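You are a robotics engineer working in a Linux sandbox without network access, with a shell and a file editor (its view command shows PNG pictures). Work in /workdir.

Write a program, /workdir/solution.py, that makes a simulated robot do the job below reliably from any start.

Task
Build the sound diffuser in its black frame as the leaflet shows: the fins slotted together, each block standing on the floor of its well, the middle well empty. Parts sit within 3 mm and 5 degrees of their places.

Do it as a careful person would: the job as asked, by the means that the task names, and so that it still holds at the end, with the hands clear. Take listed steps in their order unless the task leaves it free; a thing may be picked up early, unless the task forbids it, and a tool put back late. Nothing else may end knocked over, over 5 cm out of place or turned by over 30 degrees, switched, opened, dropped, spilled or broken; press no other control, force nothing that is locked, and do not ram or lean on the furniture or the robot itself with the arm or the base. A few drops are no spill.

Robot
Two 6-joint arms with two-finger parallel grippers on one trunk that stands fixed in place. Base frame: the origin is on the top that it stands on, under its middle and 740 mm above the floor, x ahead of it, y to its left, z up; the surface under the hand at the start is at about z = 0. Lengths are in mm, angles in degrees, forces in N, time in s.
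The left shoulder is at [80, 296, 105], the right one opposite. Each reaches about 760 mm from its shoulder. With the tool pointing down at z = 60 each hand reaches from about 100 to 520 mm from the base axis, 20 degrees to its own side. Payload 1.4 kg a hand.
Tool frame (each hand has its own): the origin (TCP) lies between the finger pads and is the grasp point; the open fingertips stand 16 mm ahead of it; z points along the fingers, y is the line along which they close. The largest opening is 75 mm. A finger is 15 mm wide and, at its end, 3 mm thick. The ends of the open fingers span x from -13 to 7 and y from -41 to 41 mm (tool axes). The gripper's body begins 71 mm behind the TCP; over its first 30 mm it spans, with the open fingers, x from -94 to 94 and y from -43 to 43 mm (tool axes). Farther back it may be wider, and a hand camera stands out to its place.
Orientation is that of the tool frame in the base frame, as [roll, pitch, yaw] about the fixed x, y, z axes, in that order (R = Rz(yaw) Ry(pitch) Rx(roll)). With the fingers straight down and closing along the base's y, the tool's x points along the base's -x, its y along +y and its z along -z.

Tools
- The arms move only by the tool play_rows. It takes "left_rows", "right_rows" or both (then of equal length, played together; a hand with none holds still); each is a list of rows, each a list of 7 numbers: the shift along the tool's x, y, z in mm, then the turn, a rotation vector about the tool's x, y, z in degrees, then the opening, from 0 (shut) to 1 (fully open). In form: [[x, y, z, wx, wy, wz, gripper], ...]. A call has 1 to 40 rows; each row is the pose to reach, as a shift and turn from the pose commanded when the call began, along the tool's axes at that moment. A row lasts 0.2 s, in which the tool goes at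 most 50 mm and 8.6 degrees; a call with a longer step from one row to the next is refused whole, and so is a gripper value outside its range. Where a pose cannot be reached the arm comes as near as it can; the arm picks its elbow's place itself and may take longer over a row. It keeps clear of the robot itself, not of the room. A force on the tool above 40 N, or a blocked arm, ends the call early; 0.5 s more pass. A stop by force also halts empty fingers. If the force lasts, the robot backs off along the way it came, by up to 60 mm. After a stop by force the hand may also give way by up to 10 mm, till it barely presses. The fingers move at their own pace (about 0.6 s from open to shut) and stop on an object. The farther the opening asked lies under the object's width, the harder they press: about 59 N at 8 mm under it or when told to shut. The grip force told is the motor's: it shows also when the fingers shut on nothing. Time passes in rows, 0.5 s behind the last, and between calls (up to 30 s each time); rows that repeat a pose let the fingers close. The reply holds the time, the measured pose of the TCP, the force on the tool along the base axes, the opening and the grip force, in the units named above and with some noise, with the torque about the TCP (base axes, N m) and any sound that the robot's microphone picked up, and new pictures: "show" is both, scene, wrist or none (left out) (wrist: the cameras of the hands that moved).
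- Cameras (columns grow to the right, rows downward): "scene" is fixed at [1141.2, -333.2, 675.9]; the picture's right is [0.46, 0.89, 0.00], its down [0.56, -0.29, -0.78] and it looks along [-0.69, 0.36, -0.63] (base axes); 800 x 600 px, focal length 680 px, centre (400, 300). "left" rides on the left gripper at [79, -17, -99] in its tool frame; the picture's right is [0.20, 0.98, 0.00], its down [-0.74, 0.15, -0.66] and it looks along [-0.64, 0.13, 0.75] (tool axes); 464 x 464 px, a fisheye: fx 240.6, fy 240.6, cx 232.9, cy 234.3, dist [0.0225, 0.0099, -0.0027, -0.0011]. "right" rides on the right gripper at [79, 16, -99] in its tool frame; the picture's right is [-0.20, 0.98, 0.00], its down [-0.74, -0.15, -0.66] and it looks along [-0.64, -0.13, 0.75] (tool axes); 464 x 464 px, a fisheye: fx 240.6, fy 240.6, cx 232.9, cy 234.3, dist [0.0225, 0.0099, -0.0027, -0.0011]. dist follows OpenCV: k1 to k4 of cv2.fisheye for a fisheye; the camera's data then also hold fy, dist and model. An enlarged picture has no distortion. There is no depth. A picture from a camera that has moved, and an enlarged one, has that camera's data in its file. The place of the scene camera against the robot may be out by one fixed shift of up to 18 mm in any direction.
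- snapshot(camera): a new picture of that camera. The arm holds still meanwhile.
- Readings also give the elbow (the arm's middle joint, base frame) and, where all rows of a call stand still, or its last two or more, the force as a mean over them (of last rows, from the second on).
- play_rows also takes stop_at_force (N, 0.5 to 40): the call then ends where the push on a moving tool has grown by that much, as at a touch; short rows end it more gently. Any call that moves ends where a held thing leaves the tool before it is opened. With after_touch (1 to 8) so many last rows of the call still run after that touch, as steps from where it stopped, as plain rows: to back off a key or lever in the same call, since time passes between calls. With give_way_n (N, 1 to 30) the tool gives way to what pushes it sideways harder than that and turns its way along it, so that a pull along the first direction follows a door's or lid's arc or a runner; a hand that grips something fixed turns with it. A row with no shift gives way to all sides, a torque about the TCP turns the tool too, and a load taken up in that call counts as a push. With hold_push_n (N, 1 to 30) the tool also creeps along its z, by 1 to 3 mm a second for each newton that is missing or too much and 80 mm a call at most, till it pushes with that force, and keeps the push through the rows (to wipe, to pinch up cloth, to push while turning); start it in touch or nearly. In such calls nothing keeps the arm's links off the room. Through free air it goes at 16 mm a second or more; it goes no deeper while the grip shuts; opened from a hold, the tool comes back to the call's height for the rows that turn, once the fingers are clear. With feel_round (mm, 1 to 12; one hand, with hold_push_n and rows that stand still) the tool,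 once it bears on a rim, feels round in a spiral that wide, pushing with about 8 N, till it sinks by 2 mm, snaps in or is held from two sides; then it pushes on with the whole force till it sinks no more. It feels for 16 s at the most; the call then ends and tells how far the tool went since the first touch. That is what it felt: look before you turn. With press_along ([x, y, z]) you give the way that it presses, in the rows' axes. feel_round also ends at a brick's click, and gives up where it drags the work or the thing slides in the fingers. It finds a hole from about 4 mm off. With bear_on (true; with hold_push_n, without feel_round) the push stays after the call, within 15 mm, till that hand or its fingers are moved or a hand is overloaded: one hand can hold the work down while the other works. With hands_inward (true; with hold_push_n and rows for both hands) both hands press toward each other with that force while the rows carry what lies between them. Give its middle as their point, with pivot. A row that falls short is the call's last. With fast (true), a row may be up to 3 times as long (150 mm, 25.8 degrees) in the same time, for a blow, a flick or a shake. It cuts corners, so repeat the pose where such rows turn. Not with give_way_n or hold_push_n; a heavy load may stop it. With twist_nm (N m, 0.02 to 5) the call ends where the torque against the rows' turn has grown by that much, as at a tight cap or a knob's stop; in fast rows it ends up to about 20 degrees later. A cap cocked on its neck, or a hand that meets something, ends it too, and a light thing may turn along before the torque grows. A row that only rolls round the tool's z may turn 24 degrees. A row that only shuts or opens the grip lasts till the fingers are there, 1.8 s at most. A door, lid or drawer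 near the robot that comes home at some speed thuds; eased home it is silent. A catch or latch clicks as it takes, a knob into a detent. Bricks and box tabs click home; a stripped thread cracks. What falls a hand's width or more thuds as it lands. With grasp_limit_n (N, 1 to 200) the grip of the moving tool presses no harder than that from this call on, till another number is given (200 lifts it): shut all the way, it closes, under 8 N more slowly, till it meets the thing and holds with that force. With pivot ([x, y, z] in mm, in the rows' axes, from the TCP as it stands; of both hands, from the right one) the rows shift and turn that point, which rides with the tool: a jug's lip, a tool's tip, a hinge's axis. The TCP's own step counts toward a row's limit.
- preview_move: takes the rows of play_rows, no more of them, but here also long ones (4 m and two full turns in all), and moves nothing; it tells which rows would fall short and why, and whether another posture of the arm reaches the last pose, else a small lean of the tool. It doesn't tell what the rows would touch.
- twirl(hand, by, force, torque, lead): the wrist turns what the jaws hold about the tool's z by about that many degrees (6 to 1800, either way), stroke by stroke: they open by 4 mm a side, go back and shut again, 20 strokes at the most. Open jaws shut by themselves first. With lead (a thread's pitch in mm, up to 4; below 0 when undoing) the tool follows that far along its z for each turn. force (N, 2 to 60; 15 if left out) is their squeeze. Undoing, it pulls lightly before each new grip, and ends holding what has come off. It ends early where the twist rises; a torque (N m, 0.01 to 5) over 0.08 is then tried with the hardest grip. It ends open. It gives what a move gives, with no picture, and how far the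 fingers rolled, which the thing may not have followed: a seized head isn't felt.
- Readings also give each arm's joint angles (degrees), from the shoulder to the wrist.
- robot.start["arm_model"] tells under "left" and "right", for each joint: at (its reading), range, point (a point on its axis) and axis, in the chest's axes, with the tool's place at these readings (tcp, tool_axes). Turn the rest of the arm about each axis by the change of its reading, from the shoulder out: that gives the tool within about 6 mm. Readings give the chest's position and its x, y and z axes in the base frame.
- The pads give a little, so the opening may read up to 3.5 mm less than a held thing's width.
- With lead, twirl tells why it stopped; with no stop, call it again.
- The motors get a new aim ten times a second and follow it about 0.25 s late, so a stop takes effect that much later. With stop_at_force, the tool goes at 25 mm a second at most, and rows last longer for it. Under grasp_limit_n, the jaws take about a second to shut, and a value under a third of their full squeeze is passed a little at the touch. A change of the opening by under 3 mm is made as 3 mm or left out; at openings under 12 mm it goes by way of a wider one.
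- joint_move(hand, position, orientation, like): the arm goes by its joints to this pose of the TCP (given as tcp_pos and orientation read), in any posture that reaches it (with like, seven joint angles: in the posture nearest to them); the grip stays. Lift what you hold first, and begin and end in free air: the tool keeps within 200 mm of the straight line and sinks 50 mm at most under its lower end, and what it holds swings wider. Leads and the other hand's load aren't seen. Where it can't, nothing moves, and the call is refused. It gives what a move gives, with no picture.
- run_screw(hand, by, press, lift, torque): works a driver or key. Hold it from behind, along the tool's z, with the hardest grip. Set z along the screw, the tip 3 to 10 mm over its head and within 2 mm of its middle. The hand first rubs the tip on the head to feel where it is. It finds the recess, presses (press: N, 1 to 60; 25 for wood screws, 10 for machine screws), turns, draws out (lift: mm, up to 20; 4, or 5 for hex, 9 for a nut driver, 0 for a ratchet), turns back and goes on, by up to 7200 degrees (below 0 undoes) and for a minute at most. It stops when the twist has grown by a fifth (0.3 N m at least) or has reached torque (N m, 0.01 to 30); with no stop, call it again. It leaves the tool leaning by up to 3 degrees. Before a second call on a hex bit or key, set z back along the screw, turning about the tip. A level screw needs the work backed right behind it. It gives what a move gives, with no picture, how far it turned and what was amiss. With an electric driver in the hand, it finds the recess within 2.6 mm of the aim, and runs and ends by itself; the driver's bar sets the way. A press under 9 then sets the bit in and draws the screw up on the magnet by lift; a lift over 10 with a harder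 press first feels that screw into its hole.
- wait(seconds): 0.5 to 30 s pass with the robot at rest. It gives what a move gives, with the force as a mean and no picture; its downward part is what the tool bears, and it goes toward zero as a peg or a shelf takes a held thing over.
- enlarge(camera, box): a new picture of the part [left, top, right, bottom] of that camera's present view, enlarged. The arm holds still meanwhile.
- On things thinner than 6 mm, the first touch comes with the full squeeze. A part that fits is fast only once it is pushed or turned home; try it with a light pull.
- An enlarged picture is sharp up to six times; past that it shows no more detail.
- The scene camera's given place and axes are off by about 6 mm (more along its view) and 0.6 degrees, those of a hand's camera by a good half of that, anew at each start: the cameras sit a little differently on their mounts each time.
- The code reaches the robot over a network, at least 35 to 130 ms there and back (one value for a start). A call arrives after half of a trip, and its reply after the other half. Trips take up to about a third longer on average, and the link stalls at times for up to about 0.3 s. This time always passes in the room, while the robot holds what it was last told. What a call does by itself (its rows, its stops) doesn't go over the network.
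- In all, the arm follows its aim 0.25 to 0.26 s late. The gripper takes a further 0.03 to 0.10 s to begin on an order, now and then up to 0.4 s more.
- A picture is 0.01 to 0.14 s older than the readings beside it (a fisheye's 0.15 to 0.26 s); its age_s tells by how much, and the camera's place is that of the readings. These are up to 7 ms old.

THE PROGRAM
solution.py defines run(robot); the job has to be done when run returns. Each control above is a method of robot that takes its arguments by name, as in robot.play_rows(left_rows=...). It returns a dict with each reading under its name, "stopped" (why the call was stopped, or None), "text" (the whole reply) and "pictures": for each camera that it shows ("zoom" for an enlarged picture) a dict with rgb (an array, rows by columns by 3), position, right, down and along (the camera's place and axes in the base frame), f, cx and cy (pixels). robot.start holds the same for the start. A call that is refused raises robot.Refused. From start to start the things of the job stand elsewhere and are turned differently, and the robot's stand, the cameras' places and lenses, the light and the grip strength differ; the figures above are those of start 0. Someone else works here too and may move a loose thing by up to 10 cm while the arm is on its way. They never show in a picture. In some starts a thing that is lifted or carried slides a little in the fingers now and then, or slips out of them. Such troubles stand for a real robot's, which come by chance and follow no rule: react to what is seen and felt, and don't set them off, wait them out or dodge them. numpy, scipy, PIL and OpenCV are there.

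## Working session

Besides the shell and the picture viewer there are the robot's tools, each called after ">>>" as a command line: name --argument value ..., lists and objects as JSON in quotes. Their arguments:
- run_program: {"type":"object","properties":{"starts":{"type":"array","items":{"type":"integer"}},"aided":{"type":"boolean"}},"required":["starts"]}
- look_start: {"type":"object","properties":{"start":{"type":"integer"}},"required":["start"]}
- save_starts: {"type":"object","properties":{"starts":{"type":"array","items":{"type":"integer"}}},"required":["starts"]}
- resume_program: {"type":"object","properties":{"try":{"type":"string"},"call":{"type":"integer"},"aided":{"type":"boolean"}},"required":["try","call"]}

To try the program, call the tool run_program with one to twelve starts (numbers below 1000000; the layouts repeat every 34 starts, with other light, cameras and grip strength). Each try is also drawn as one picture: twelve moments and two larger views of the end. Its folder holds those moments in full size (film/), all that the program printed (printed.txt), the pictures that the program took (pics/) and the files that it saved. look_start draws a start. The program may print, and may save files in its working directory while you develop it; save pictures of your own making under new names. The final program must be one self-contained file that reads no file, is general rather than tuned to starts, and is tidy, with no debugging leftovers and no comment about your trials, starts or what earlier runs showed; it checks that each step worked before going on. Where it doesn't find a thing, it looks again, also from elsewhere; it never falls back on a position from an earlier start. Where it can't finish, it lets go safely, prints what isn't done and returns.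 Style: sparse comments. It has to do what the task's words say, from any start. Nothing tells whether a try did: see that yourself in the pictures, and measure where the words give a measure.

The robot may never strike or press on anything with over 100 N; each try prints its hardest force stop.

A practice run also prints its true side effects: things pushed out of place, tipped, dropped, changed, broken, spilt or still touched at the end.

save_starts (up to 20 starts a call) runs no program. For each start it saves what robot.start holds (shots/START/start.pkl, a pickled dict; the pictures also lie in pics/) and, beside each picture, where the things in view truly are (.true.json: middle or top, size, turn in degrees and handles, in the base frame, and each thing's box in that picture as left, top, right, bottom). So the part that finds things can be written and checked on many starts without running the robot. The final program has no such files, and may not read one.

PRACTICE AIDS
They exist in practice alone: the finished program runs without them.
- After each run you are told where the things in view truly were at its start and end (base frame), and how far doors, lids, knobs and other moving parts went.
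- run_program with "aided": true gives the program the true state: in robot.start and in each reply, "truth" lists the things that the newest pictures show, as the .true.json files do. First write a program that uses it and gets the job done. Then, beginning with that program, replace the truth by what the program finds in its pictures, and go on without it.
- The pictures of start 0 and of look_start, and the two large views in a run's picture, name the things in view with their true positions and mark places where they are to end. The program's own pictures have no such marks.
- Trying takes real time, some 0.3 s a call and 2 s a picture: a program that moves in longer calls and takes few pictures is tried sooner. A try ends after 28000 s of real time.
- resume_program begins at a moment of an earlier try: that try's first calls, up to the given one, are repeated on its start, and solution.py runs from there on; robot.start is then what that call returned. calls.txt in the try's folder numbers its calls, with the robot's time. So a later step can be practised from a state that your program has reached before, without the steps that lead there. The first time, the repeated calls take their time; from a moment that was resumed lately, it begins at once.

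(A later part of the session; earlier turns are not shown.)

```bash
cd /workdir && ls && cat build.sh && wc -l src/*.py && cat tmp/devrun.py tmp/exp9.py
```

```text
__pycache__
build.sh
pics
runs
shots
solution.py
src
start0
tmp
#!/bin/bash
cd /workdir; rm -f solution.py
for f in kin shapes view world find space arm job; do [ $f != kin ] && printf '\n\n' >> solution.py; cat src/$f.py >> solution.py; done
cat /dev/null "$@" >> solution.py; python -m py_compile solution.py
  175 src/arm.py
   50 src/find.py
  376 src/job.py
   82 src/kin.py
   86 src/shapes.py
   54 src/space.py
  230 src/view.py
  185 src/world.py
 1238 total

import pickle,time,traceback,os
np.set_printoptions(precision=2,suppress=True,linewidth=200)
_log=open('log.txt','w',buffering=1)
def log(*a): print(*a,file=_log)
def draw(view,bodies,name,sc=2):
    e=Edges(view,bodies,range(len(bodies)-1),3,4) if len(bodies)>1 else None
    im=(255*(view.rgb[:,:,::-1]/255.)**.75).astype(np.uint8);im=cv2.resize(im,None,fx=sc,fy=sc,interpolation=cv2.INTER_CUBIC)
    if e and len(e.P):
        for u,k in zip(e.uv,e.nearest(np.zeros(len(e.P)),1.2)[1]): cv2.circle(im,tuple(np.int32(((u+.5)*sc-.5)*16)),16,(0,255,0) if k>.25 else (0,0,255),-1,cv2.LINE_AA,4)
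    cv2.imwrite(name+'.jpg',im)
class Counter:
    """counts calls, logs them"""
    def __init__(s,robot,n=0): s.robot,s.n,s.start,s.Refused=robot,n,robot.start,robot.Refused;s.last=robot.start
    def __getattr__(s,name):
        def call(**k):
            flush()
            r=getattr(s.robot,name)(**k);s.n+=1;s.last=r
            if 'show' not in k:
                log(f"#{s.n} t{r.get('t',0):.0f} {name} {len(k.get('right_rows',[]))} {[(a,b) for a,b in k.items() if 'rows' not in a] or ''} F",np.array(r['right_ft_force']),'gap',r['right_finger_gap'],r['right_gripper_force'],r['stopped'] or '',*[l for l in r['text'].split('\n') if 'sound' in l.lower() or 'heard' in l.lower()])
            return r
        return call
_pending=[];_J=[]
def flush():
    while _pending:
        n,v,w=_pending.pop();v.T=w.camera.place
        if DRAW: draw(v,w.bodies(),f'v{n:03d}')
DRAW=True
import collections
_look=Arm.look
def look(self):
    v=_look(self);_pending.append((self.robot.n,v,self.world));log(f'#{self.robot.n} look at',self.place[:3,3]);return v
Arm.look=look
_fit=World.fit
def fit(self,view,thing,**k):
    f=_fit(self,view,thing,**k)
    log(f'     fit {thing.kind} q{f.quality:.2f} n{f.count}',apply(f.D,thing.place[:3,3])-thing.place[:3,3],rotvec(f.D[:3,:3]));return f
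World.fit=fit
_line=Arm.line
def line(self,*poses,**k):
    ok=_line(self,*poses,**k);log('     line to',poses[-1][:3,3],'miss',self.place[:3,3]-poses[-1][:3,3],rotvec(self.place[:3,:3]@poses[-1][:3,:3].T));return ok
Arm.line=line
def save(job,name=''):
    flush();r=job.arm.robot;job.arm.robot=None
    state={k:v for k,v in job.__dict__.items()}
    def plain(o,seen):
        if isinstance(o,(Thing,World,Arm)):
            if id(o) not in seen: seen[id(o)]=d={'__c':type(o).__name__};d.update({k:plain(v,seen) for k,v in o.__dict__.items()})
            return seen[id(o)]
        if isinstance(o,list): return [plain(v,seen) for v in o]
        if isinstance(o,dict): return {k:plain(v,seen) for k,v in o.items()}
        return o
    pickle.dump(plain(state,{}),open(f'state{r.n:03d}.pkl','wb'));job.arm.robot=r;log(f'=== saved {r.n} {name}')
def load(robot,path):
    def build(o,seen):
        if isinstance(o,dict) and '__c' in o:
            if id(o) not in seen:
                seen[id(o)]=x=object.__new__(globals()[o['__c']]);x.__dict__.update({k:build(v,seen) for k,v in o.items() if k!='__c'})
            return seen[id(o)]
        if isinstance(o,list): return [build(v,seen) for v in o]
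        if isinstance(o,dict): return {k:build(v,seen) for k,v in o.items()}
        return o
    job=object.__new__(Job);job.__dict__.update(build(pickle.load(open('/workdir/runs/'+path,'rb')),{}))
    job.arm.robot=Counter(robot,int(path[-7:-4]));return job
def run(robot):
    t=time.time()
    try: main(robot)
    except Exception: log(traceback.format_exc());print(traceback.format_exc()[-400:])
    flush();log('real',time.time()-t,'cpu',time.process_time())
_watch=Job.watch
def rel(job,fin):
    if not _J: return
    D=job.off_seat(fin,_J[-1])
    if fin.kind in LENGTH:
        h=LENGTH[fin.kind]/2;log('   REL near',apply(D,(-h,0,0))+(h,0,0),'far',apply(D,(h,0,0))-(h,0,0),'roll',rotvec(D[:3,:3])[0].round(2))
    else:
        w=rotvec(D[:3,:3]@rot(EZ,-90*round(yaw_of(D)/90)));log('   REL',D[:3,3],w)
def watch(self,thing):
    rel(self,thing);r=_watch(self,thing);rel(self,thing);return r
Job.watch=watch

_fill=Job.fill
def fill(self,kind,seat):
    _J.append(seat);log(f'=== fill {kind} {seat[:2,3]}');_fill(self,kind,seat);save(self,'in')
Job.fill=fill
_survey=Job.survey
def survey(self):
    _survey(self);log('=== survey',collections.Counter(t.kind for t in self.world.things).most_common(),self.world.errors[:6]);save(self,'survey')
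Job.survey=survey
_aside=Job.set_aside
def set_aside(self,b,c):
    p=b.place[:2,3];_aside(self,b,c);log('=== aside',b.kind,p,b.place[:2,3])
Job.set_aside=set_aside
def recover(self,trouble):
    log('!!! TROUBLE',trouble);log(self.arm.reply['text'][:300].replace('\n',' | ') if self.arm.reply['stopped'] else '');print('trouble at',self.arm.robot.n,trouble);save(self,'trouble')
    self.arm.robot.snapshot(camera='scene')
    held=[t for t in self.world.things if t.parent is self.world.hand]
    if held and self.world.gap>1.5: raise Trouble('holding')
    for t in held: self.world.remove(t)
    self.arm.grip(40,grasp_limit_n=200)
    self.survey();self.arm.robot.snapshot(camera='scene')
    if any(self.missing(k) for k,_ in SEATS): raise Trouble('lost')
Job.recover=recover
def main(robot):
    job=Job(Counter(robot));job.work();job.arm.look();log('=== DONE')
```

```bash
cd /workdir && cat src/job.py
```

```text
PATTERN = [['padauk', 'maple', 'walnut', 'bamboo', 'padauk'],
           ['bamboo', 'walnut', None, 'padauk', 'maple'],
           ['walnut', 'maple', 'bamboo', 'maple', 'walnut']]
SEATS = ([('long', planar(0, y * PITCH, 0, FLOOR)) for y in (0.5, -0.5)] +
         [('short', planar(x * PITCH, 0, 90, FLOOR)) for x in (1.5, 0.5, -0.5, -1.5)] +
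         [(kind, planar((c - 2) * PITCH, (1 - r) * PITCH, 0, FLOOR))
          for kind in HEIGHT for c in range(4, -1, -1) for r in range(3) if PATTERN[r][c] == kind])
LOOKOUTS = [pose(tool_axes(heading, tilt) @ rot(EX, swing), p) for p, heading, tilt, swing in (
    ((330, -190, 270), -65, -20, -28), ((305, -38, 325), -57, -21, -28), ((520, -90, 250), -60, -15, -42))]
# Seen from the rack: where the frame is out of the hand's way, and where a fin is stood for a new grip.
ASIDE, STAND = planar(-280, -200, -12), planar(-275, -325, -8)
GRIP_DEPTH = {'maple': 13.0, 'bamboo': 15.0, 'padauk': 15.0, 'walnut': 22.0}
NUDGED = ((8, 8, 0), (0, 0, 8))


def upright(T, z=0.0):
    return planar(*T[:2, 3], yaw_of(T), z)


def hold(tilt, x, low):
    """A grip in a thing's own frame: the fingertips stand at x and reach down to the height low."""
    R = tool_axes(0, tilt)
    tips = np.array([(-5, 0, 16), (6, 0, 16)]) @ R.T
    return pose(R, (x - (R @ (-1, 0, 10))[0], 0, low - tips[:, 2].min()))


def way_in(seat):
    """Poses of a block, seen from its seat: leaning, it dips one corner into the well, slides against the fins there and is righted."""
    inner = np.abs(seat[:2, 3]) < (1.5 * PITCH, 0.5 * PITCH)
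    side = np.r_[np.where(inner, -1, -np.sign(seat[:2, 3])), 0]
    dip = 29 if inner.any() else 26
    return [moved(turned(np.eye(4), np.cross(EZ, side * np.r_[inner, 0]), lean, side * BLOCK / 2), side * forward + z * EZ)
            for forward, z, lean in ((-2, 44, 5), (-2, dip, 5), (4, dip, 5), (4, 22, 1), (1, 12, 0), (0, -8, 0))]


class Job:
    def __init__(self, robot):
        start = robot.start
        reading, pic = read_pose(start), start['pictures']['right']
        self.world = World(reading, inv(reading) @ View(pic).T)
        self.world.observe(self.world.view(pic), self.world.hand)
        self.arm = Arm(robot, self.world)
        self.frame = self.rack = self.home = None

    def loose(self, *kinds):
        return [t for t in self.world.things if t.kind in kinds and t.parent in (None, self.rack)]

    def others(self, *things):
        return [t for t in self.world.things if not any(t.rides_on(thing) for thing in things)]

    def missing(self, kind):
        return sum(k == kind for k, _ in SEATS) - sum(t.kind == kind for t in self.world.things)

    def try_out(self, view, kind, T, mm, degrees, least):
        """Add a thing to the world if the picture bears it out."""
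        thing = self.world.add(kind, T, None, (mm, mm, 0), (0, 0, degrees))
        if self.world.observe(view, thing, least, alone=True):
            return thing
        self.world.remove(thing)

    def discover(self, view):
        world, like = self.world, likeness(view)
        hidden = covered(view, world.bodies([]))
        if self.frame is None:
            for _, x, y, yaw in spot(view, like['black'], hidden, (*FRAME_SIZE, RIM), 9, (300, 750, -380, 200))[:3]:
                self.frame = self.frame or self.try_out(view, 'frame', planar(x, y, (yaw + 90) % 180 - 90), 20, 5, 0.3)
        if self.rack is None:
            for _, x, y, yaw in spot(view, like['fin'], hidden, (110, 215, 30), 9, (600, 900, -300, 200))[:1]:
                self.rack = world.add('rack', planar(x, y, (yaw + 90) % 180 - 90), None, (10, 10, 0), (0, 0, 5))
                for y in RACK_SLOTS:
                    world.add('short', planar(0, y, 0, RACK_FLOOR), self.rack, (1, 0.3, 0), 0)
                world.observe(view, self.rack)
        for kind, height in HEIGHT.items():
            if self.missing(kind):
                for score, x, y, yaw in spot(view, like[kind], hidden, (BLOCK, BLOCK, height), 3.5, (50, 700, -380, 300)):
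                    if score > 0.52 and self.missing(kind) and room([planar(x, y, yaw)], balls(shell(kind)), world.things, False) > -4:
                        self.try_out(view, kind, planar(x, y, yaw), 5, 8, 0.47)

    def sort_fins(self, view):
        """Tell the long fins in the rack from the short ones by their overhang."""
        like = likeness(view)['fin']
        overhang = [(x, 0, z) for x in (-95, -88, -81, -74) for z in (12, 20, 28)]
        for fin in sorted(self.loose('long', 'short'), key=lambda f: -lookup(view, like, apply(f.place, overhang)).mean())[:2]:
            fin.kind = 'long'

    def survey(self):
        self.arm.lift(max(200 - self.arm.place[2, 3], 20))
        self.arm.anchor()
        for block in self.loose(*HEIGHT):
            self.world.remove(block)
        for goal in LOOKOUTS:
            self.arm.travel(goal)
            view = self.arm.look()
            self.world.observe(view, self.world.hand)
            for thing in [t for t in self.world.things if t.parent is None]:
                self.world.observe(view, thing, 0.3, NUDGED if thing is self.frame else None)
            self.discover(view)
        if self.home is None:
            self.sort_fins(view)
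            self.world.observe(view, self.rack)
            self.home = self.frame.place

    def attach(self, thing):
        """Note that the fingers have squared and centred a thing between them."""
        T = inv(self.arm.place) @ thing.place
        k = np.abs(T[1, :2]).argmax()
        T = turned(T, np.cross(T[:3, k] * np.sign(T[1, k]), EY), math.degrees(1), (0, 0, 10))
        T = moved(T, (0, -T[1, 3], 0))
        across = np.eye(3)[k]
        self.world.put(thing, T, self.world.hand, 1.5 - 1.1 * across, 0.7 + 1.3 * across)

    def check_held(self, view, thing):
        across = np.rint(np.abs(thing.T[1, :3]))
        if not self.world.observe(view, thing, 0.25, (5 * (1 - across), 8 * across)):
            raise Trouble(f'a {thing.kind} part is not seen in the fingers')

    def carry(self, thing, T):
        """The pose of the hand at which the held thing stands at T."""
        return T @ inv(thing.T)

    def block_grips(self, block, target, way):
        """The best grip on a block, and the turn with which it then goes this way to the target."""
        top, others = HEIGHT[block.kind], self.others(block)
        plans = []
        for tilt in range(0, 50, 5):
            grip = hold(tilt, 0, top - GRIP_DEPTH[block.kind])
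            best = []
            for place, steps, gap, wanted in ((block.place, [np.eye(4), planar(0, 0, 0, 30)], 56, 8), (target, way, 44, 3)):
                options = []
                for quarter in (planar(0, 0, 90 * k) for k in range(4)):
                    T = place @ quarter @ grip
                    if easy([place @ step @ quarter @ grip for step in steps]):
                        clear = room(rise(T, T[2, 3] + 110, 22), hand_points(gap), others)
                        q, stretch = joints(T)
                        cost = abs(q[5]) / 8 + abs(q[4] - 90) / 3 + 5 * max(wanted - clear, 0) + max(30 - stretch, 0) / 2
                        options += [(cost, quarter)] if clear > 0 else []
                best += [min(options, key=lambda o: o[0])] if options else []
            if len(best) == 2:
                (a, first), (b, second) = best
                plans.append((a + b + abs(tilt - 10) / 2, first @ grip, second @ inv(first)))
        if not plans:
            raise Trouble(f'a {block.kind} block is out of reach')
        return min(plans, key=lambda p: p[0])[1:]

    def take_block(self, block, target, way):
        arm = self.arm
        grip, turn = self.block_grips(block, target, way)
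        arm.opening = 58
        arm.travel(within_reach(moved(block.place @ grip, (0, 0, 40))))
        if not self.world.observe(arm.look(), block, 0.45, NUDGED):
            raise Trouble(f'a {block.kind} block is not where it was')
        arm.line(moved(block.place @ grip, (0, 0, 22)), block.place @ grip, mm=8)
        if not 30 < arm.grip(0) < 39:
            raise Trouble(f'the fingers missed a {block.kind} block')
        self.attach(block)
        arm.lift(25)
        return turn

    def fin_ways(self, fin):
        """The first hold on a fin in the rack, how far it is drawn out by that hold, and the grip that lifts it."""
        grip = hold(52, 17 - LENGTH[fin.kind] / 2, 13)
        pull = next(d for d in range(0, 150, 4) if easy([fin.place @ planar(-d, 0) @ grip], 8))
        if not pull:
            return fin.place @ grip, 0, grip
        corner = apply(fin.place, (9 - LENGTH[fin.kind] / 2, 0, FIN_HEIGHT - 8))
        for skew, tilt in itertools.product(range(0, 30, 3), range(66, 50, -1)):
            R = tool_axes(yaw_of(fin.place) + skew, tilt) @ rot(EZ, skew)
            T = pose(R, corner - 16 * R[:, 2])
            if apply(T, CAMERA)[2] > 22 and easy([T], 12):
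                return T, pull, grip
        raise Trouble('a fin is out of reach')

    def work_space(self):
        """Balls that fill the room which the frame and the hand need till all fins are in."""
        poses = []
        for fin in self.loose(*LENGTH):
            first, pull, grip = self.fin_ways(fin)
            poses += [moved(T, (-back, 0, 0)) for T in (first, fin.place @ grip) for back in np.arange(pull + 22, 0, -25)]
            poses += [self.rack.place @ STAND @ planar(x, 0) @ grip for x in (-10, 20, 50)]
        way = [self.frame.place] + between(self.frame.place, self.rack.place @ ASIDE, 25, 6)
        cloud = np.vstack([swept(poses, hand_points(24)), swept(way, balls(shell('frame')))])
        return cloud[cloud[:, 2] - cloud[:, 3] < HEIGHT['walnut'] + 15]

    def make_room(self):
        cloud = self.work_space()
        for block in self.loose(*HEIGHT):
            if room([np.eye(4)], cloud, [block], False) < 8:
                self.set_aside(block, cloud)

    def set_aside(self, block, cloud):
        arm, others, body = self.arm, self.others(block), balls(shell(block.kind))
        spots = [planar(x, y, math.degrees(math.atan2(y + 300, x - 60))) for x in range(190, 420, 15) for y in range(-360, 60, 15)]
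        target = max(spots, key=lambda T: min(room([T], body, others, False), room([np.eye(4)], cloud, [Thing(block.kind, T)], False) + 20, 45)
                     - abs(math.dist(T[:2, 3], (60, -300)) - 220) / 100)
        target = target @ self.take_block(block, target, [np.eye(4), planar(0, 0, 0, 25)])
        arm.travel(self.carry(block, moved(target, (0, 0, 25))))
        self.check_held(arm.look(), block)
        arm.line(self.carry(block, moved(target, (0, 0, -2))), mm=6)
        arm.grip(52)
        self.world.put(block, upright(block.place), None, (1.5, 1.5, 0), (0, 0, 2))
        arm.lift(35)

    def move_frame(self):
        """The hand needs the frame's place to get at the rack, so the frame is drawn aside by its wall."""
        arm, frame, aside = self.arm, self.frame, self.rack.place @ ASIDE
        grips = [planar(0, 6 - FRAME_SIZE[1] / 2) @ hold(tilt, 0, FLOOR + 5) for tilt in range(10, 46, 5)]
        grip = next(g for g in grips if easy([moved(T @ g, (0, 0, z)) for T in (frame.place, aside) for z in (0, 50)]))
        arm.opening = 32
        arm.travel(moved(frame.place @ grip, (0, 0, 45)))
        self.check_frame(arm.look())
        arm.line(moved(frame.place @ grip, (0, 0, 22)), frame.place @ grip, mm=8)
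        if not 7 < arm.grip(0) < 15:
            raise Trouble("the fingers missed the frame's wall")
        held = inv(arm.place) @ frame.place
        arm.line(moved(aside, (-4, -9, 0)) @ inv(held), mm=8, learn=0)
        self.world.put(frame, upright(arm.place @ held), None, (4, 4, 0), (0, 0, 4))
        arm.grip(28)
        arm.lift(60)
        self.check_frame(arm.look())

    def check_frame(self, view):
        self.world.loosen(self.frame, (0.4, 0.4, 0), (0, 0, 0.2))
        if not self.world.observe(view, self.frame, 0.35, NUDGED):
            raise Trouble('the frame is not where it was')

    def take_fin(self, fin):
        arm, world = self.arm, self.world
        first, pull, grip = self.fin_ways(fin)
        arm.opening = 24
        arm.travel(moved(first, (-22, 0, 22)))
        view = arm.look()
        world.observe(view, self.rack)
        if not world.observe(view, fin):
            raise Trouble('a fin is not where it was')
        first, pull, grip = self.fin_ways(fin)
        arm.line(moved(first, (-12, 0, 4)), first, mm=5, learn=0)
        if pull:
            if arm.grip(0, grasp_limit_n=8) < 1.5:
                raise Trouble('the fingers missed a fin')
            start, along = arm.place, fin.place[:3, 0]
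            arm.line(moved(start, -(pull + 7) * along), mm=6, learn=0)
            world.put(fin, fin.T @ planar((arm.place - start)[:3, 3] @ along, 0), self.rack, (2, 0.5, 2), (1, 2, 0.5))
            arm.grip(24, grasp_limit_n=200)
            arm.line(moved(fin.place @ grip, (-14, 0, 8)), mm=6, learn=0)
            view = arm.look()
            world.observe(view, self.rack, alone=True)
            world.observe(view, fin)
            arm.line(upright(fin.place, apply(fin.place, (-LENGTH[fin.kind] / 2, 0, 0))[2]) @ grip, mm=5, learn=0)
        if not 1.5 < arm.grip(0) < 6:
            raise Trouble('the fingers missed a fin')
        self.attach(fin)
        arm.line(moved(arm.place, (-20, 0, 50)), learn=0)

    def regrip(self, fin, seat):
        """Stand the fin on the table and slide the fingers, barely open, to its middle."""
        arm, stand = self.arm, self.rack.place @ STAND
        grips = [hold(tilt, 0, FIN_HEIGHT - 14) for tilt in range(10, 46, 2)]
        grip = next(g for g in grips if easy([moved(T @ g, (0, 0, z)) for T in (stand, self.frame.place @ seat) for z in (0, 55)]))
        arm.travel(self.carry(fin, moved(stand, (0, 0, 30))))
        self.check_held(arm.look(), fin)
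        arm.line(self.carry(fin, moved(stand, (0, 0, -1))), mm=5)
        arm.grip(13)
        self.world.put(fin, upright(fin.place), None, (2, 2, 0), (0, 0, 1))
        arm.line(moved(fin.place @ grip, (-15, 0, -6)), fin.place @ grip, mm=6)
        if not 1.5 < arm.grip(0) < 6:
            raise Trouble('the fingers lost a fin')
        self.attach(fin)
        self.world.loosen(fin, (3, 0, 0), 0)
        arm.lift(30)

    def off_seat(self, thing, seat):
        """The pose of a thing as seen from its seat."""
        return inv(self.frame.place @ seat) @ thing.place

    def watch(self, thing):
        view = self.arm.look()
        self.check_frame(view)
        self.check_held(view, thing)

    def seat_fin(self, fin, seat):
        """Dip the near end into its groove, draw it against the groove's back, level the fin and push it down."""
        arm, half = self.arm, LENGTH[fin.kind] / 2
        lean, clear, dip, back = (3, 24, 12, 2) if fin.kind == 'long' else (6, 41, 19, 1.2)

        def at(x, z, pitch):
            return self.carry(fin, self.frame.place @ seat @ pose(rot(EY, -pitch), (x, 0, z)))

        arm.travel(at(back, clear + 16, lean), 10)
        for _ in range(4):
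            self.watch(fin)
            arm.line(at(back, clear + 4, lean), at(back, dip, lean), mm=4, learn=0)
            self.watch(fin)
            arm.line(at(-5, dip, lean), at(-4, 9, 0), at(0, -9, 0), mm=2.5, learn=0)
            self.watch(fin)
            if max(apply(self.off_seat(fin, seat), [(-half, 0, 0), (half, 0, 0)])[:, 2]) < 4:
                break
            arm.line(moved(arm.place, (0, 0, 20)), at(back, clear + 16, lean), mm=8)
        else:
            raise Trouble('a fin does not go in')
        arm.line(at(0, 0, 0), learn=0)
        arm.grip(16)
        self.world.put(fin, seat, self.frame, (0.3, 0.2, 0.3), (0.5, 0.2, 0.1))
        arm.lift(40)

    def seat_block(self, block, seat, turn):
        arm, way = self.arm, way_in(seat)
        beside = [HEIGHT[t.kind] for t in self.world.things
                  if t.parent is self.frame and t.kind in HEIGHT and math.dist(t.T[:2, 3], seat[:2, 3]) < 1.2 * PITCH]

        def at(step):
            return self.carry(block, self.frame.place @ seat @ step @ turn)

        above = planar(0, 0, 0, max(beside + [44]) + 12)
        arm.travel(within_reach(at(above)), 10)
        for _ in range(4):
            self.watch(block)
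            arm.line(within_reach(at(moved(above, (0, 0, -6)))), at(way[0]), mm=6, learn=0)
            self.watch(block)
            arm.line(*map(at, way[1:]), mm=2.5, learn=0)
            self.watch(block)
            if self.off_seat(block, seat)[2, 3] < 3:
                break
            arm.line(moved(arm.place, (0, 0, 20)), within_reach(at(above)), mm=8)
        else:
            raise Trouble(f'a {block.kind} block does not go in')
        arm.line(at(np.eye(4)), learn=0)
        arm.grip(46)
        self.world.put(block, seat, self.frame, (0.3, 0.3, 0.3), 0.4)
        arm.lift(40)

    def fill(self, kind, seat):
        if not self.loose(kind):
            raise Trouble(f'no {kind} part is to be seen')
        if kind in LENGTH:
            self.make_room()
            mm, degrees = apart(self.frame.place, self.rack.place @ ASIDE)
            if mm > 22 or degrees > 7:
                self.move_frame()
            fin = min(self.loose(kind), key=lambda f: f.place[1, 3])
            self.take_fin(fin)
            self.regrip(fin, seat)
            self.seat_fin(fin, seat)
        else:
            block = min(self.loose(kind), key=lambda b: math.dist(b.place[:2, 3], (60, -300)))
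            self.seat_block(block, seat, self.take_block(block, self.frame.place @ seat, way_in(seat)))

    def push_back(self):
        """Push the finished diffuser back to its place, with both fingertips on its wall."""
        arm, frame = self.arm, self.frame
        push = planar(0, -FRAME_SIZE[1] / 2 - 8, 90) @ hold(46, 0, 10)
        arm.opening = OPEN
        for _ in range(3):
            mm, degrees = apart(frame.place, self.home)
            if mm < 30 and degrees < 20:
                return
            arm.travel(moved(frame.place @ planar(0, -25) @ push, (0, 0, 25)))
            self.check_frame(arm.look())
            arm.line(frame.place @ planar(0, -12) @ push, frame.place @ push, self.home @ planar(0, 18) @ push, mm=8, learn=0)
            self.world.put(frame, upright(arm.place @ inv(push)), None, (8, 8, 0), (0, 0, 6))
            arm.line(moved(frame.place @ planar(0, -40) @ push, (0, 0, 30)), learn=0)
            self.check_frame(arm.look())

    def work(self):
        park_left(self.arm.robot)
        self.survey()
        for kind, seat in SEATS:
            for attempt in range(3):
                try:
                    self.fill(kind, seat)
                    break
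                except Trouble as trouble:
                    self.recover(trouble)
            else:
                raise Trouble('gave up')
        self.push_back()
        self.arm.travel(LOOKOUTS[0])
```

```bash
cd /workdir && cat src/arm.py src/world.py src/space.py
```

```text
MIRROR = np.diag([1.0, -1, 1, 1])
OPEN = 75.0


class Trouble(Exception):
    """A step did not work."""


def read_pose(reply, hand='right'):
    return pose(Rotation.from_euler('xyz', reply[hand + '_orientation'], degrees=True).as_matrix(), reply[hand + '_tcp_pos'])


def moved(T, d):
    return pose(None, d) @ T


def turned(T, axis, degrees, point):
    return pose(None, point) @ pose(rot(axis, degrees)) @ pose(None, -np.asarray(point)) @ T


def apart(A, B):
    return np.linalg.norm(A[:3, 3] - B[:3, 3]), np.linalg.norm(rotvec(A[:3, :3].T @ B[:3, :3]))


def between(A, B, mm=8.0, degrees=4.0):
    """Poses on the straight way from A to B, without A."""
    w = rotvec(B[:3, :3] @ A[:3, :3].T)
    n = math.ceil(max(*np.array(apart(A, B)) / (mm, degrees), 0.1))
    return [pose(rot(w, k / n) @ A[:3, :3], A[:3, 3] + (B[:3, 3] - A[:3, 3]) * k / n) for k in range(1, n + 1)]


def sweep(a, b, mm=28.0, degrees=5.5):
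    """Postures on the way by the joints from a to b, without a."""
    n = 1
    while True:
        way = [a + (b - a) * k / n for k in range(n + 1)]
        poses = [chain(q)[0] for q in way]
        worst = np.max([np.array(apart(A, B)) / (mm, degrees) for A, B in zip(poses, poses[1:])])
        if worst <= 1:
            return way[1:]
        n = max(n + 1, int(n * worst))


def rows_for(start, poses, opening):
    steps = [inv(start) @ T for T in poses]
    return [[float(v) for v in (*S[:3, 3], *rotvec(S[:3, :3]), opening / OPEN)] for S in steps]


def within_reach(T):
    """The pose nearest to T, leaning outward and drawn in as far as the arm needs."""
    for _ in range(60):
        q, stretch = joints(T)
        out = rot(EZ, q[0]) @ EX
        if stretch < 6:
            T = moved(T, -6 * out)
        elif q[3] > 82:
            T = turned(T, np.cross(out, EZ), 2, T[:3, 3])
        else:
            break
    return T


def rise(T, height, step=15.0):
    """Poses from T straight up to that height, leaning as the arm needs."""
    lift = max(height - T[2, 3], 0)
    return [T] + [within_reach(moved(T, (0, 0, z))) for z in np.linspace(0, lift, 1 + math.ceil(lift / step))[1:]]


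def easy(poses, stretch=10.0):
    """Whether the arm reaches these poses with something to spare."""
    return all(left > stretch and (q > LOW + 6).all() and (q < HIGH - 6).all() for q, left in map(joints, poses))


def park_left(robot):
    """Raise the idle left hand above everything on the table."""
    start = read_pose(robot.start, 'left')
    x, y, z = start[:3, 3]
    way = [joints(MIRROR @ start @ MIRROR)[0]]
    for p, tilt in (((min(x, 300), -y, z + 25), 10), ((300, -300, 320), 40), ((360, -320, 400), 55)):
        way += sweep(way[-1], joints(within_reach(pose(tool_axes(0, tilt), p)))[0])
    robot.play_rows(left_rows=rows_for(start, [MIRROR @ chain(q)[0] @ MIRROR for q in way[1:]], OPEN))


class Arm:
    """The right arm. Friction makes each joint trail its aim, so the aim leads by what was last found."""

    def __init__(self, robot, world):
        self.robot, self.world, self.reply = robot, world, robot.start
        self.aim, self.opening = world.q.copy(), OPEN
        self.lead = np.array([[-0.25, -0.9, -0.75, -0.5, -0.45, -0.33], [0.25, 0.9, 0.4, 0.7, 0.45, 0.33]])

    @property
    def place(self):
        return self.world.hand.place

    def take(self, reply):
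        self.reply = reply
        self.world.follow(read_pose(reply))
        self.world.gap = reply['right_finger_gap']

    def anchor(self):
        """Give the arm an absolute aim where it stands, in free air."""
        T = self.world.reading
        angles = Rotation.from_matrix(T[:3, :3]).as_euler('xyz', degrees=True)
        self.aim = self.world.q.copy()
        self.take(self.robot.joint_move(hand='right', position=T[:3, 3].tolist(), orientation=angles.tolist()))

    def play(self, aims, **how):
        way = [self.aim]
        for q in aims:
            way += sweep(way[-1], q, 47, 8.2)
        while len(way) > 1:
            part, way = way[1:41], way[40:]
            rows = rows_for(chain(self.aim)[0], [chain(q)[0] for q in part], self.opening)
            reply = self.robot.play_rows(right_rows=rows, **how)
            self.take(reply)
            if reply['stopped']:
                self.aim = min([self.aim] + part, key=lambda q: np.abs(q - self.world.q).sum())
                raise Trouble(reply['stopped'])
            self.aim = part[-1]

    def run(self, way, learn=0.2, **how):
        """Bring the readings through these postures."""
        aims, last = [], self.world.q
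        slack, travel = self.aim - last, np.zeros(6)
        for q in way:
            step = np.where(np.abs(q - last) > 0.12, q - last, 0)
            travel = np.where(step * travel < 0, 0, travel) + step
            slack = np.where(step, self.lead[np.int32(step > 0), range(6)], slack)
            last = last + step
            aims.append(last + slack)
        for q in way[:-1]:
            self.world.pass_by(q)
        self.play(aims, **how)
        gain = learn * (np.abs(travel) > 1.5)
        self.lead[np.int32(travel > 0), range(6)] += gain * np.clip(last - self.world.q, -0.5, 0.5)

    def posture(self, T):
        q = self.world.readings_for(T)
        if joints(T)[1] < 0 or (q < LOW).any() or (q > HIGH).any():
            raise Trouble('a pose is out of reach')
        return q

    def line(self, *poses, mm=12.0, **how):
        way, last = [], self.place
        for T in poses:
            way, last = way + between(last, T, mm), T
        self.run([self.posture(T) for T in way], **how)

    def lift(self, mm):
        self.line(*rise(self.place, self.place[2, 3] + mm)[1:], mm=16, learn=0)

    def travel(self, goal, margin=16.0):
        """Go up, over and down again, as low as keeps the hand and its load clear of everything."""
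        world, start = self.world, self.place
        load = [t for t in world.things if t.rides_on(world.hand)]
        others = [t for t in world.things if t not in load]
        shape = np.vstack([hand_points(round(max(world.gap, self.opening)))] +
                          [balls(apply(inv(start) @ t.place, shell(t.kind))) for t in load])
        for height in np.arange(min(start[2, 3], goal[2, 3]), 420, 15):
            up, down = rise(start, height), rise(goal, height)[::-1]
            a, b = self.posture(up[-1]), self.posture(down[0])
            over = sweep(a, b)
            if room([up[-1]] + [chain(q + world.basis @ world.errors)[0] for q in over], shape, others) > margin:
                return self.run([self.posture(T) for T in up[1:]] + over + [self.posture(T) for T in down[1:]])
        raise Trouble('there is no free way')

    def grip(self, opening, **how):
        self.opening = opening
        self.play([self.aim], **how)
        return self.world.gap

    def look(self):
        self.play([self.aim], show='wrist')
        return self.world.view(self.reply['pictures']['right'])
def adjoint(T):
    return about(T[:3, 3]) @ np.kron(np.eye(2), T[:3, :3])


def planar(x, y, yaw=0.0, z=0.0):
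    return pose(rot(EZ, yaw), (x, y, z))


def yaw_of(T):
    return math.degrees(math.atan2(T[1, 0], T[0, 0]))


def untwist(T):
    return np.r_[T[:3, 3], np.radians(rotvec(T[:3, :3]))]


def variances(mm, degrees):
    return np.r_[np.ones(3) * mm, np.ones(3) * np.radians(degrees)] ** 2


def error_basis(q, play):
    """How far each joint truly stands from its reading: per offset, per give under weight and per backlash."""
    T, axes, points = chain(q)
    masses = [((points[1] + points[2]) / 2, 1.5), ((points[2] + points[3]) / 2, 1.0), (points[3], 0.45),
              (points[4], 0.4), (apply(T, (-44, 0, -100)), 0.7)]
    torque = [sum(m * np.cross(p - points[i], -0.00981 * EZ) @ axes[i] for p, m in masses[max(i - 1, 0):]) for i in range(6)]
    return np.hstack([np.eye(6), np.diag(torque)[:, 1:], np.diag(-play)[:, [0, 4]]])


class Thing:
    """Something rigid at T in its parent's frame, or in the base frame if it has none."""

    def __init__(self, kind, T, parent=None):
        self.kind, self.T, self.parent, self.slot = kind, T, parent, None

    @property
    def place(self):
        return self.T if self.parent is None else self.parent.place @ self.T

    def rides_on(self, other):
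        return self is other or self.parent is not None and self.parent.rides_on(other)


class World:
    """A Kalman filter over the arm's errors, the hand camera's mount and the places of all things."""

    WANDER = variances(0.9, 0.18)
    NOISE = (0.12, 0.06)

    def __init__(self, reading, mount):
        self.errors = np.r_[np.zeros(6), 0.03, 0.3, 0, 0, 0, 0.14, 0.07]
        self.P = np.diag(np.r_[0.3, 1.5, 2.5, 1.5, 1.5, 2, 0.1, 0.35, 0.5, 0.4, 0.4, 0.05, 0.05] ** 2)
        self.nodes, self.things, self.spare = [], [], []
        self.reading, self.gap = reading, 75.0
        self.q, self.play = joints(reading)[0], np.zeros(6)
        self.flange = Thing('flange', reading)
        self.hand = self.add('hand', np.eye(4), self.flange, 0.9, 0.18)
        self.camera = self.add('camera', mount, self.hand, (3, 3, 5), 0.3)
        self.follow(reading)

    def add(self, kind, T, parent, mm, degrees):
        thing = Thing(kind, T, parent)
        if not self.spare:
            self.spare.append(slice(len(self.P), len(self.P) + 6))
            self.P = np.pad(self.P, (0, 6))
        thing.slot = self.spare.pop()
        self.nodes.append(thing)
        if kind in SHAPES:
            self.things.append(thing)
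        self.put(thing, T, parent, mm, degrees)
        return thing

    def remove(self, thing):
        self.things.remove(thing)
        self.nodes.remove(thing)
        self.spare.append(thing.slot)

    def put(self, thing, T, parent, mm, degrees):
        """Give a thing a new place, with sigmas along its own axes."""
        thing.T, thing.parent = T, parent
        self.P[thing.slot] = self.P[:, thing.slot] = 0
        self.loosen(thing, mm, degrees)

    def loosen(self, thing, mm, degrees):
        self.P[thing.slot, thing.slot] += np.diag(variances(mm, degrees))

    def pass_by(self, q):
        self.play = np.clip(self.play + (q - self.q) / 0.14, -1, 1)
        self.q = q

    def follow(self, reading):
        """Take in a new reading of the tool's pose."""
        step = inv(self.reading) @ reading
        way = np.linalg.norm(step[:3, 3]) + 3 * np.linalg.norm(rotvec(step[:3, :3]))
        keep, s = math.exp(-way / 200 - 0.05 * min(way / 3, 1)), self.hand.slot
        self.hand.T = twist(keep * untwist(self.hand.T))
        self.P[s] *= keep
        self.P[:, s] *= keep
        self.P[s, s] += (1 - keep ** 2) * np.diag(self.WANDER)
        self.reading = reading
        self.pass_by(joints(reading)[0])
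        self.basis = error_basis(self.q, self.play)
        self.place_flange()

    def place_flange(self):
        self.flange.T, axes, points = chain(self.q + self.basis @ self.errors)
        self.arm_jacobian = np.radians(np.vstack([np.cross(points, axes).T, axes.T])) @ self.basis

    def readings_for(self, T):
        """The joint readings at which the tool truly stands at T, with the backlash as it lies now."""
        keep = math.exp(-np.linalg.norm(T[:3, 3] - self.hand.place[:3, 3]) / 200)
        q = true = joints(T @ twist(-keep * untwist(self.hand.T)))[0]
        for _ in range(2):
            q = true - error_basis(q, self.play) @ self.errors
        return q

    def jacobian(self, thing):
        J = np.zeros((6, len(self.P)))
        while thing is not None:
            if thing is self.flange:
                J[:, :len(self.errors)] = self.arm_jacobian
            else:
                J[:, thing.slot] = adjoint(thing.place)
            thing = thing.parent
        return J

    def shift(self, x):
        self.errors = self.errors + x[:len(self.errors)]
        self.place_flange()
        for node in self.nodes:
            node.T = node.T @ twist(x[node.slot])

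    def view(self, pic):
        view = View(pic)
        view.T = self.camera.place
        return view

    def bodies(self, things=None):
        return [(t.place, SHAPES[t.kind], MATERIAL[t.kind]) for t in (self.things if things is None else things)] + [
            (self.hand.place, hand_solids(self.gap, 1.0), 'hand')]

    def fit(self, view, thing, alone=False, doubt=None):
        """Fit a thing, with what rides on it, to the picture. The belief stays as it is."""
        view.T = self.camera.place
        if thing is self.hand:
            bodies, moving, wanted = [(thing.place, tip_solids(self.gap), 'black')], [0], [0]
        else:
            bodies = self.bodies()
            moving = [i for i, t in enumerate(self.things) if t.rides_on(thing)]
            wanted = [self.things.index(thing)] if alone else moving
        H = self.jacobian(thing) - self.jacobian(self.camera)
        S = H @ self.P @ H.T + spread(thing.place, *self.NOISE)
        if doubt is not None:
            S = S + spread(thing.place, *doubt)
        fit = Fit(view, bodies, wanted, moving, S)
        fit.thing, fit.H, fit.S, fit.doubt = thing, H, S, doubt
        return fit

    def believe(self, fit):
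        thing = fit.thing
        if fit.doubt is not None:
            self.loosen(thing, *fit.doubt)
        seen = inv(self.camera.place) @ fit.D @ thing.place
        back = np.linalg.inv(adjoint(thing.place))
        H, S, info = back @ fit.H, back @ fit.S @ back.T, adjoint(thing.place).T @ fit.info @ adjoint(thing.place)
        PH = self.P @ H.T
        K = PH @ np.linalg.inv(S)
        miss = untwist(inv(thing.place) @ self.camera.place @ seen)
        rest = miss - H @ K @ miss
        for _ in range(3):
            self.shift(K @ (miss - rest))
            miss = untwist(inv(thing.place) @ self.camera.place @ seen)
        self.P = self.P - PH @ info @ np.linalg.inv(np.eye(6) + S @ info) @ PH.T
        self.P = (self.P + self.P.T) / 2

    def observe(self, view, thing, least=0.25, doubt=None, alone=False):
        """Take in what a picture shows of a thing. With a doubt, it may have moved by so much, if that fits better."""
        fit = self.fit(view, thing, alone)
        if doubt is not None:
            fit = max(fit, self.fit(view, thing, alone, doubt), key=lambda f: f.quality - 0.03 * (f.doubt is not None))
        good = fit.quality > least and fit.count >= 12
        if good:
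            self.believe(fit)
        view.T = self.camera.place
        return good
def frame_bounds():
    x, y = FRAME_SIZE[0] / 2, FRAME_SIZE[1] / 2
    return [((-x, -y, 0), (x, y, FLOOR)), ((-x, -y, 0), (x, 12 - y, RIM)), ((-x, y - 12, 0), (x, y, RIM)),
            ((-x, -y, 0), (12 - x, y, RIM)), ((x - 12, -y, 0), (x, y, RIM))]


def extent(kind):
    corners = np.concatenate([s.corners for s in SHAPES[kind]])
    return corners.min(0), corners.max(0)


BOUNDS = {kind: np.array(frame_bounds() if kind == 'frame' else [extent(kind)]) for kind in SHAPES}
POST = (np.eye(4), np.array([(-50, -50, 0), (50, 50, 900)]))
CAMERA = (79.0, 16.0, -99.0)


@functools.cache
def hand_points(gap):
    """Balls (x, y, z, radius) in the tool frame that outline the fingers, the hand's body and the camera."""
    points = []
    for z in (16, 11, 5, -3, -10, -18, -26, -34, -42, -50, -58, -68):
        back, thick = (np.interp(-z, (-16, -5, 18, 42, 58), v) for v in ((-5, -13, -23, -48, -94), (3, 5, 10, 18, 24)))
        points += [(x, s * y, z, 0) for x in np.linspace(back, 6, 3 - int(back / 20)) for y in (gap / 2, gap / 2 + thick) for s in (-1, 1)]
    points += [(x, y, z, 8) for x in np.linspace(-88, 2, 6) for y in np.linspace(-38, 38, 5) for z in (-76, -110, -150)
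               if z == -76 or x in (-88, 2) or abs(y) == 38]
    points += [(*CAMERA, 18.5), (60, 12, -112, 12), (40, 8, -124, 12), (20, 4, -136, 12), (-44, 0, -175, 45)]
    return np.array(points, float)


@functools.cache
def shell(kind):
    """Points on the box round a thing."""
    low, high = extent(kind)
    grid = np.stack(np.meshgrid(*(np.linspace(a, b, 2 + int((b - a) / 14)) for a, b in zip(low, high))), -1).reshape(-1, 3)
    return grid[(np.isclose(grid, low) | np.isclose(grid, high)).any(1)]


def balls(points):
    return np.pad(points, ((0, 0), (0, 1)))


def swept(poses, shape):
    return np.vstack([np.column_stack([apply(T, shape[:, :3]), shape[:, 3]]) for T in poses] or [shape[:0]])


def room(poses, shape, things, table=True):
    """The least distance between a shape of balls, taken through these poses, and the things or the table."""
    cloud = swept(poses, shape)
    P, radius = cloud[:, :3], cloud[:, 3]
    least = (P[:, 2] - radius).min() if table else 100.0
    for T, (low, high) in [POST] + [(t.place, b) for t in things for b in BOUNDS[t.kind]]:
        over = np.abs(apply(inv(T), P) - (low + high) / 2) - (high - low) / 2
        least = min(least, (np.linalg.norm(np.maximum(over, 0), axis=1) + np.minimum(over.max(1), 0) - radius).min())
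    return least
```

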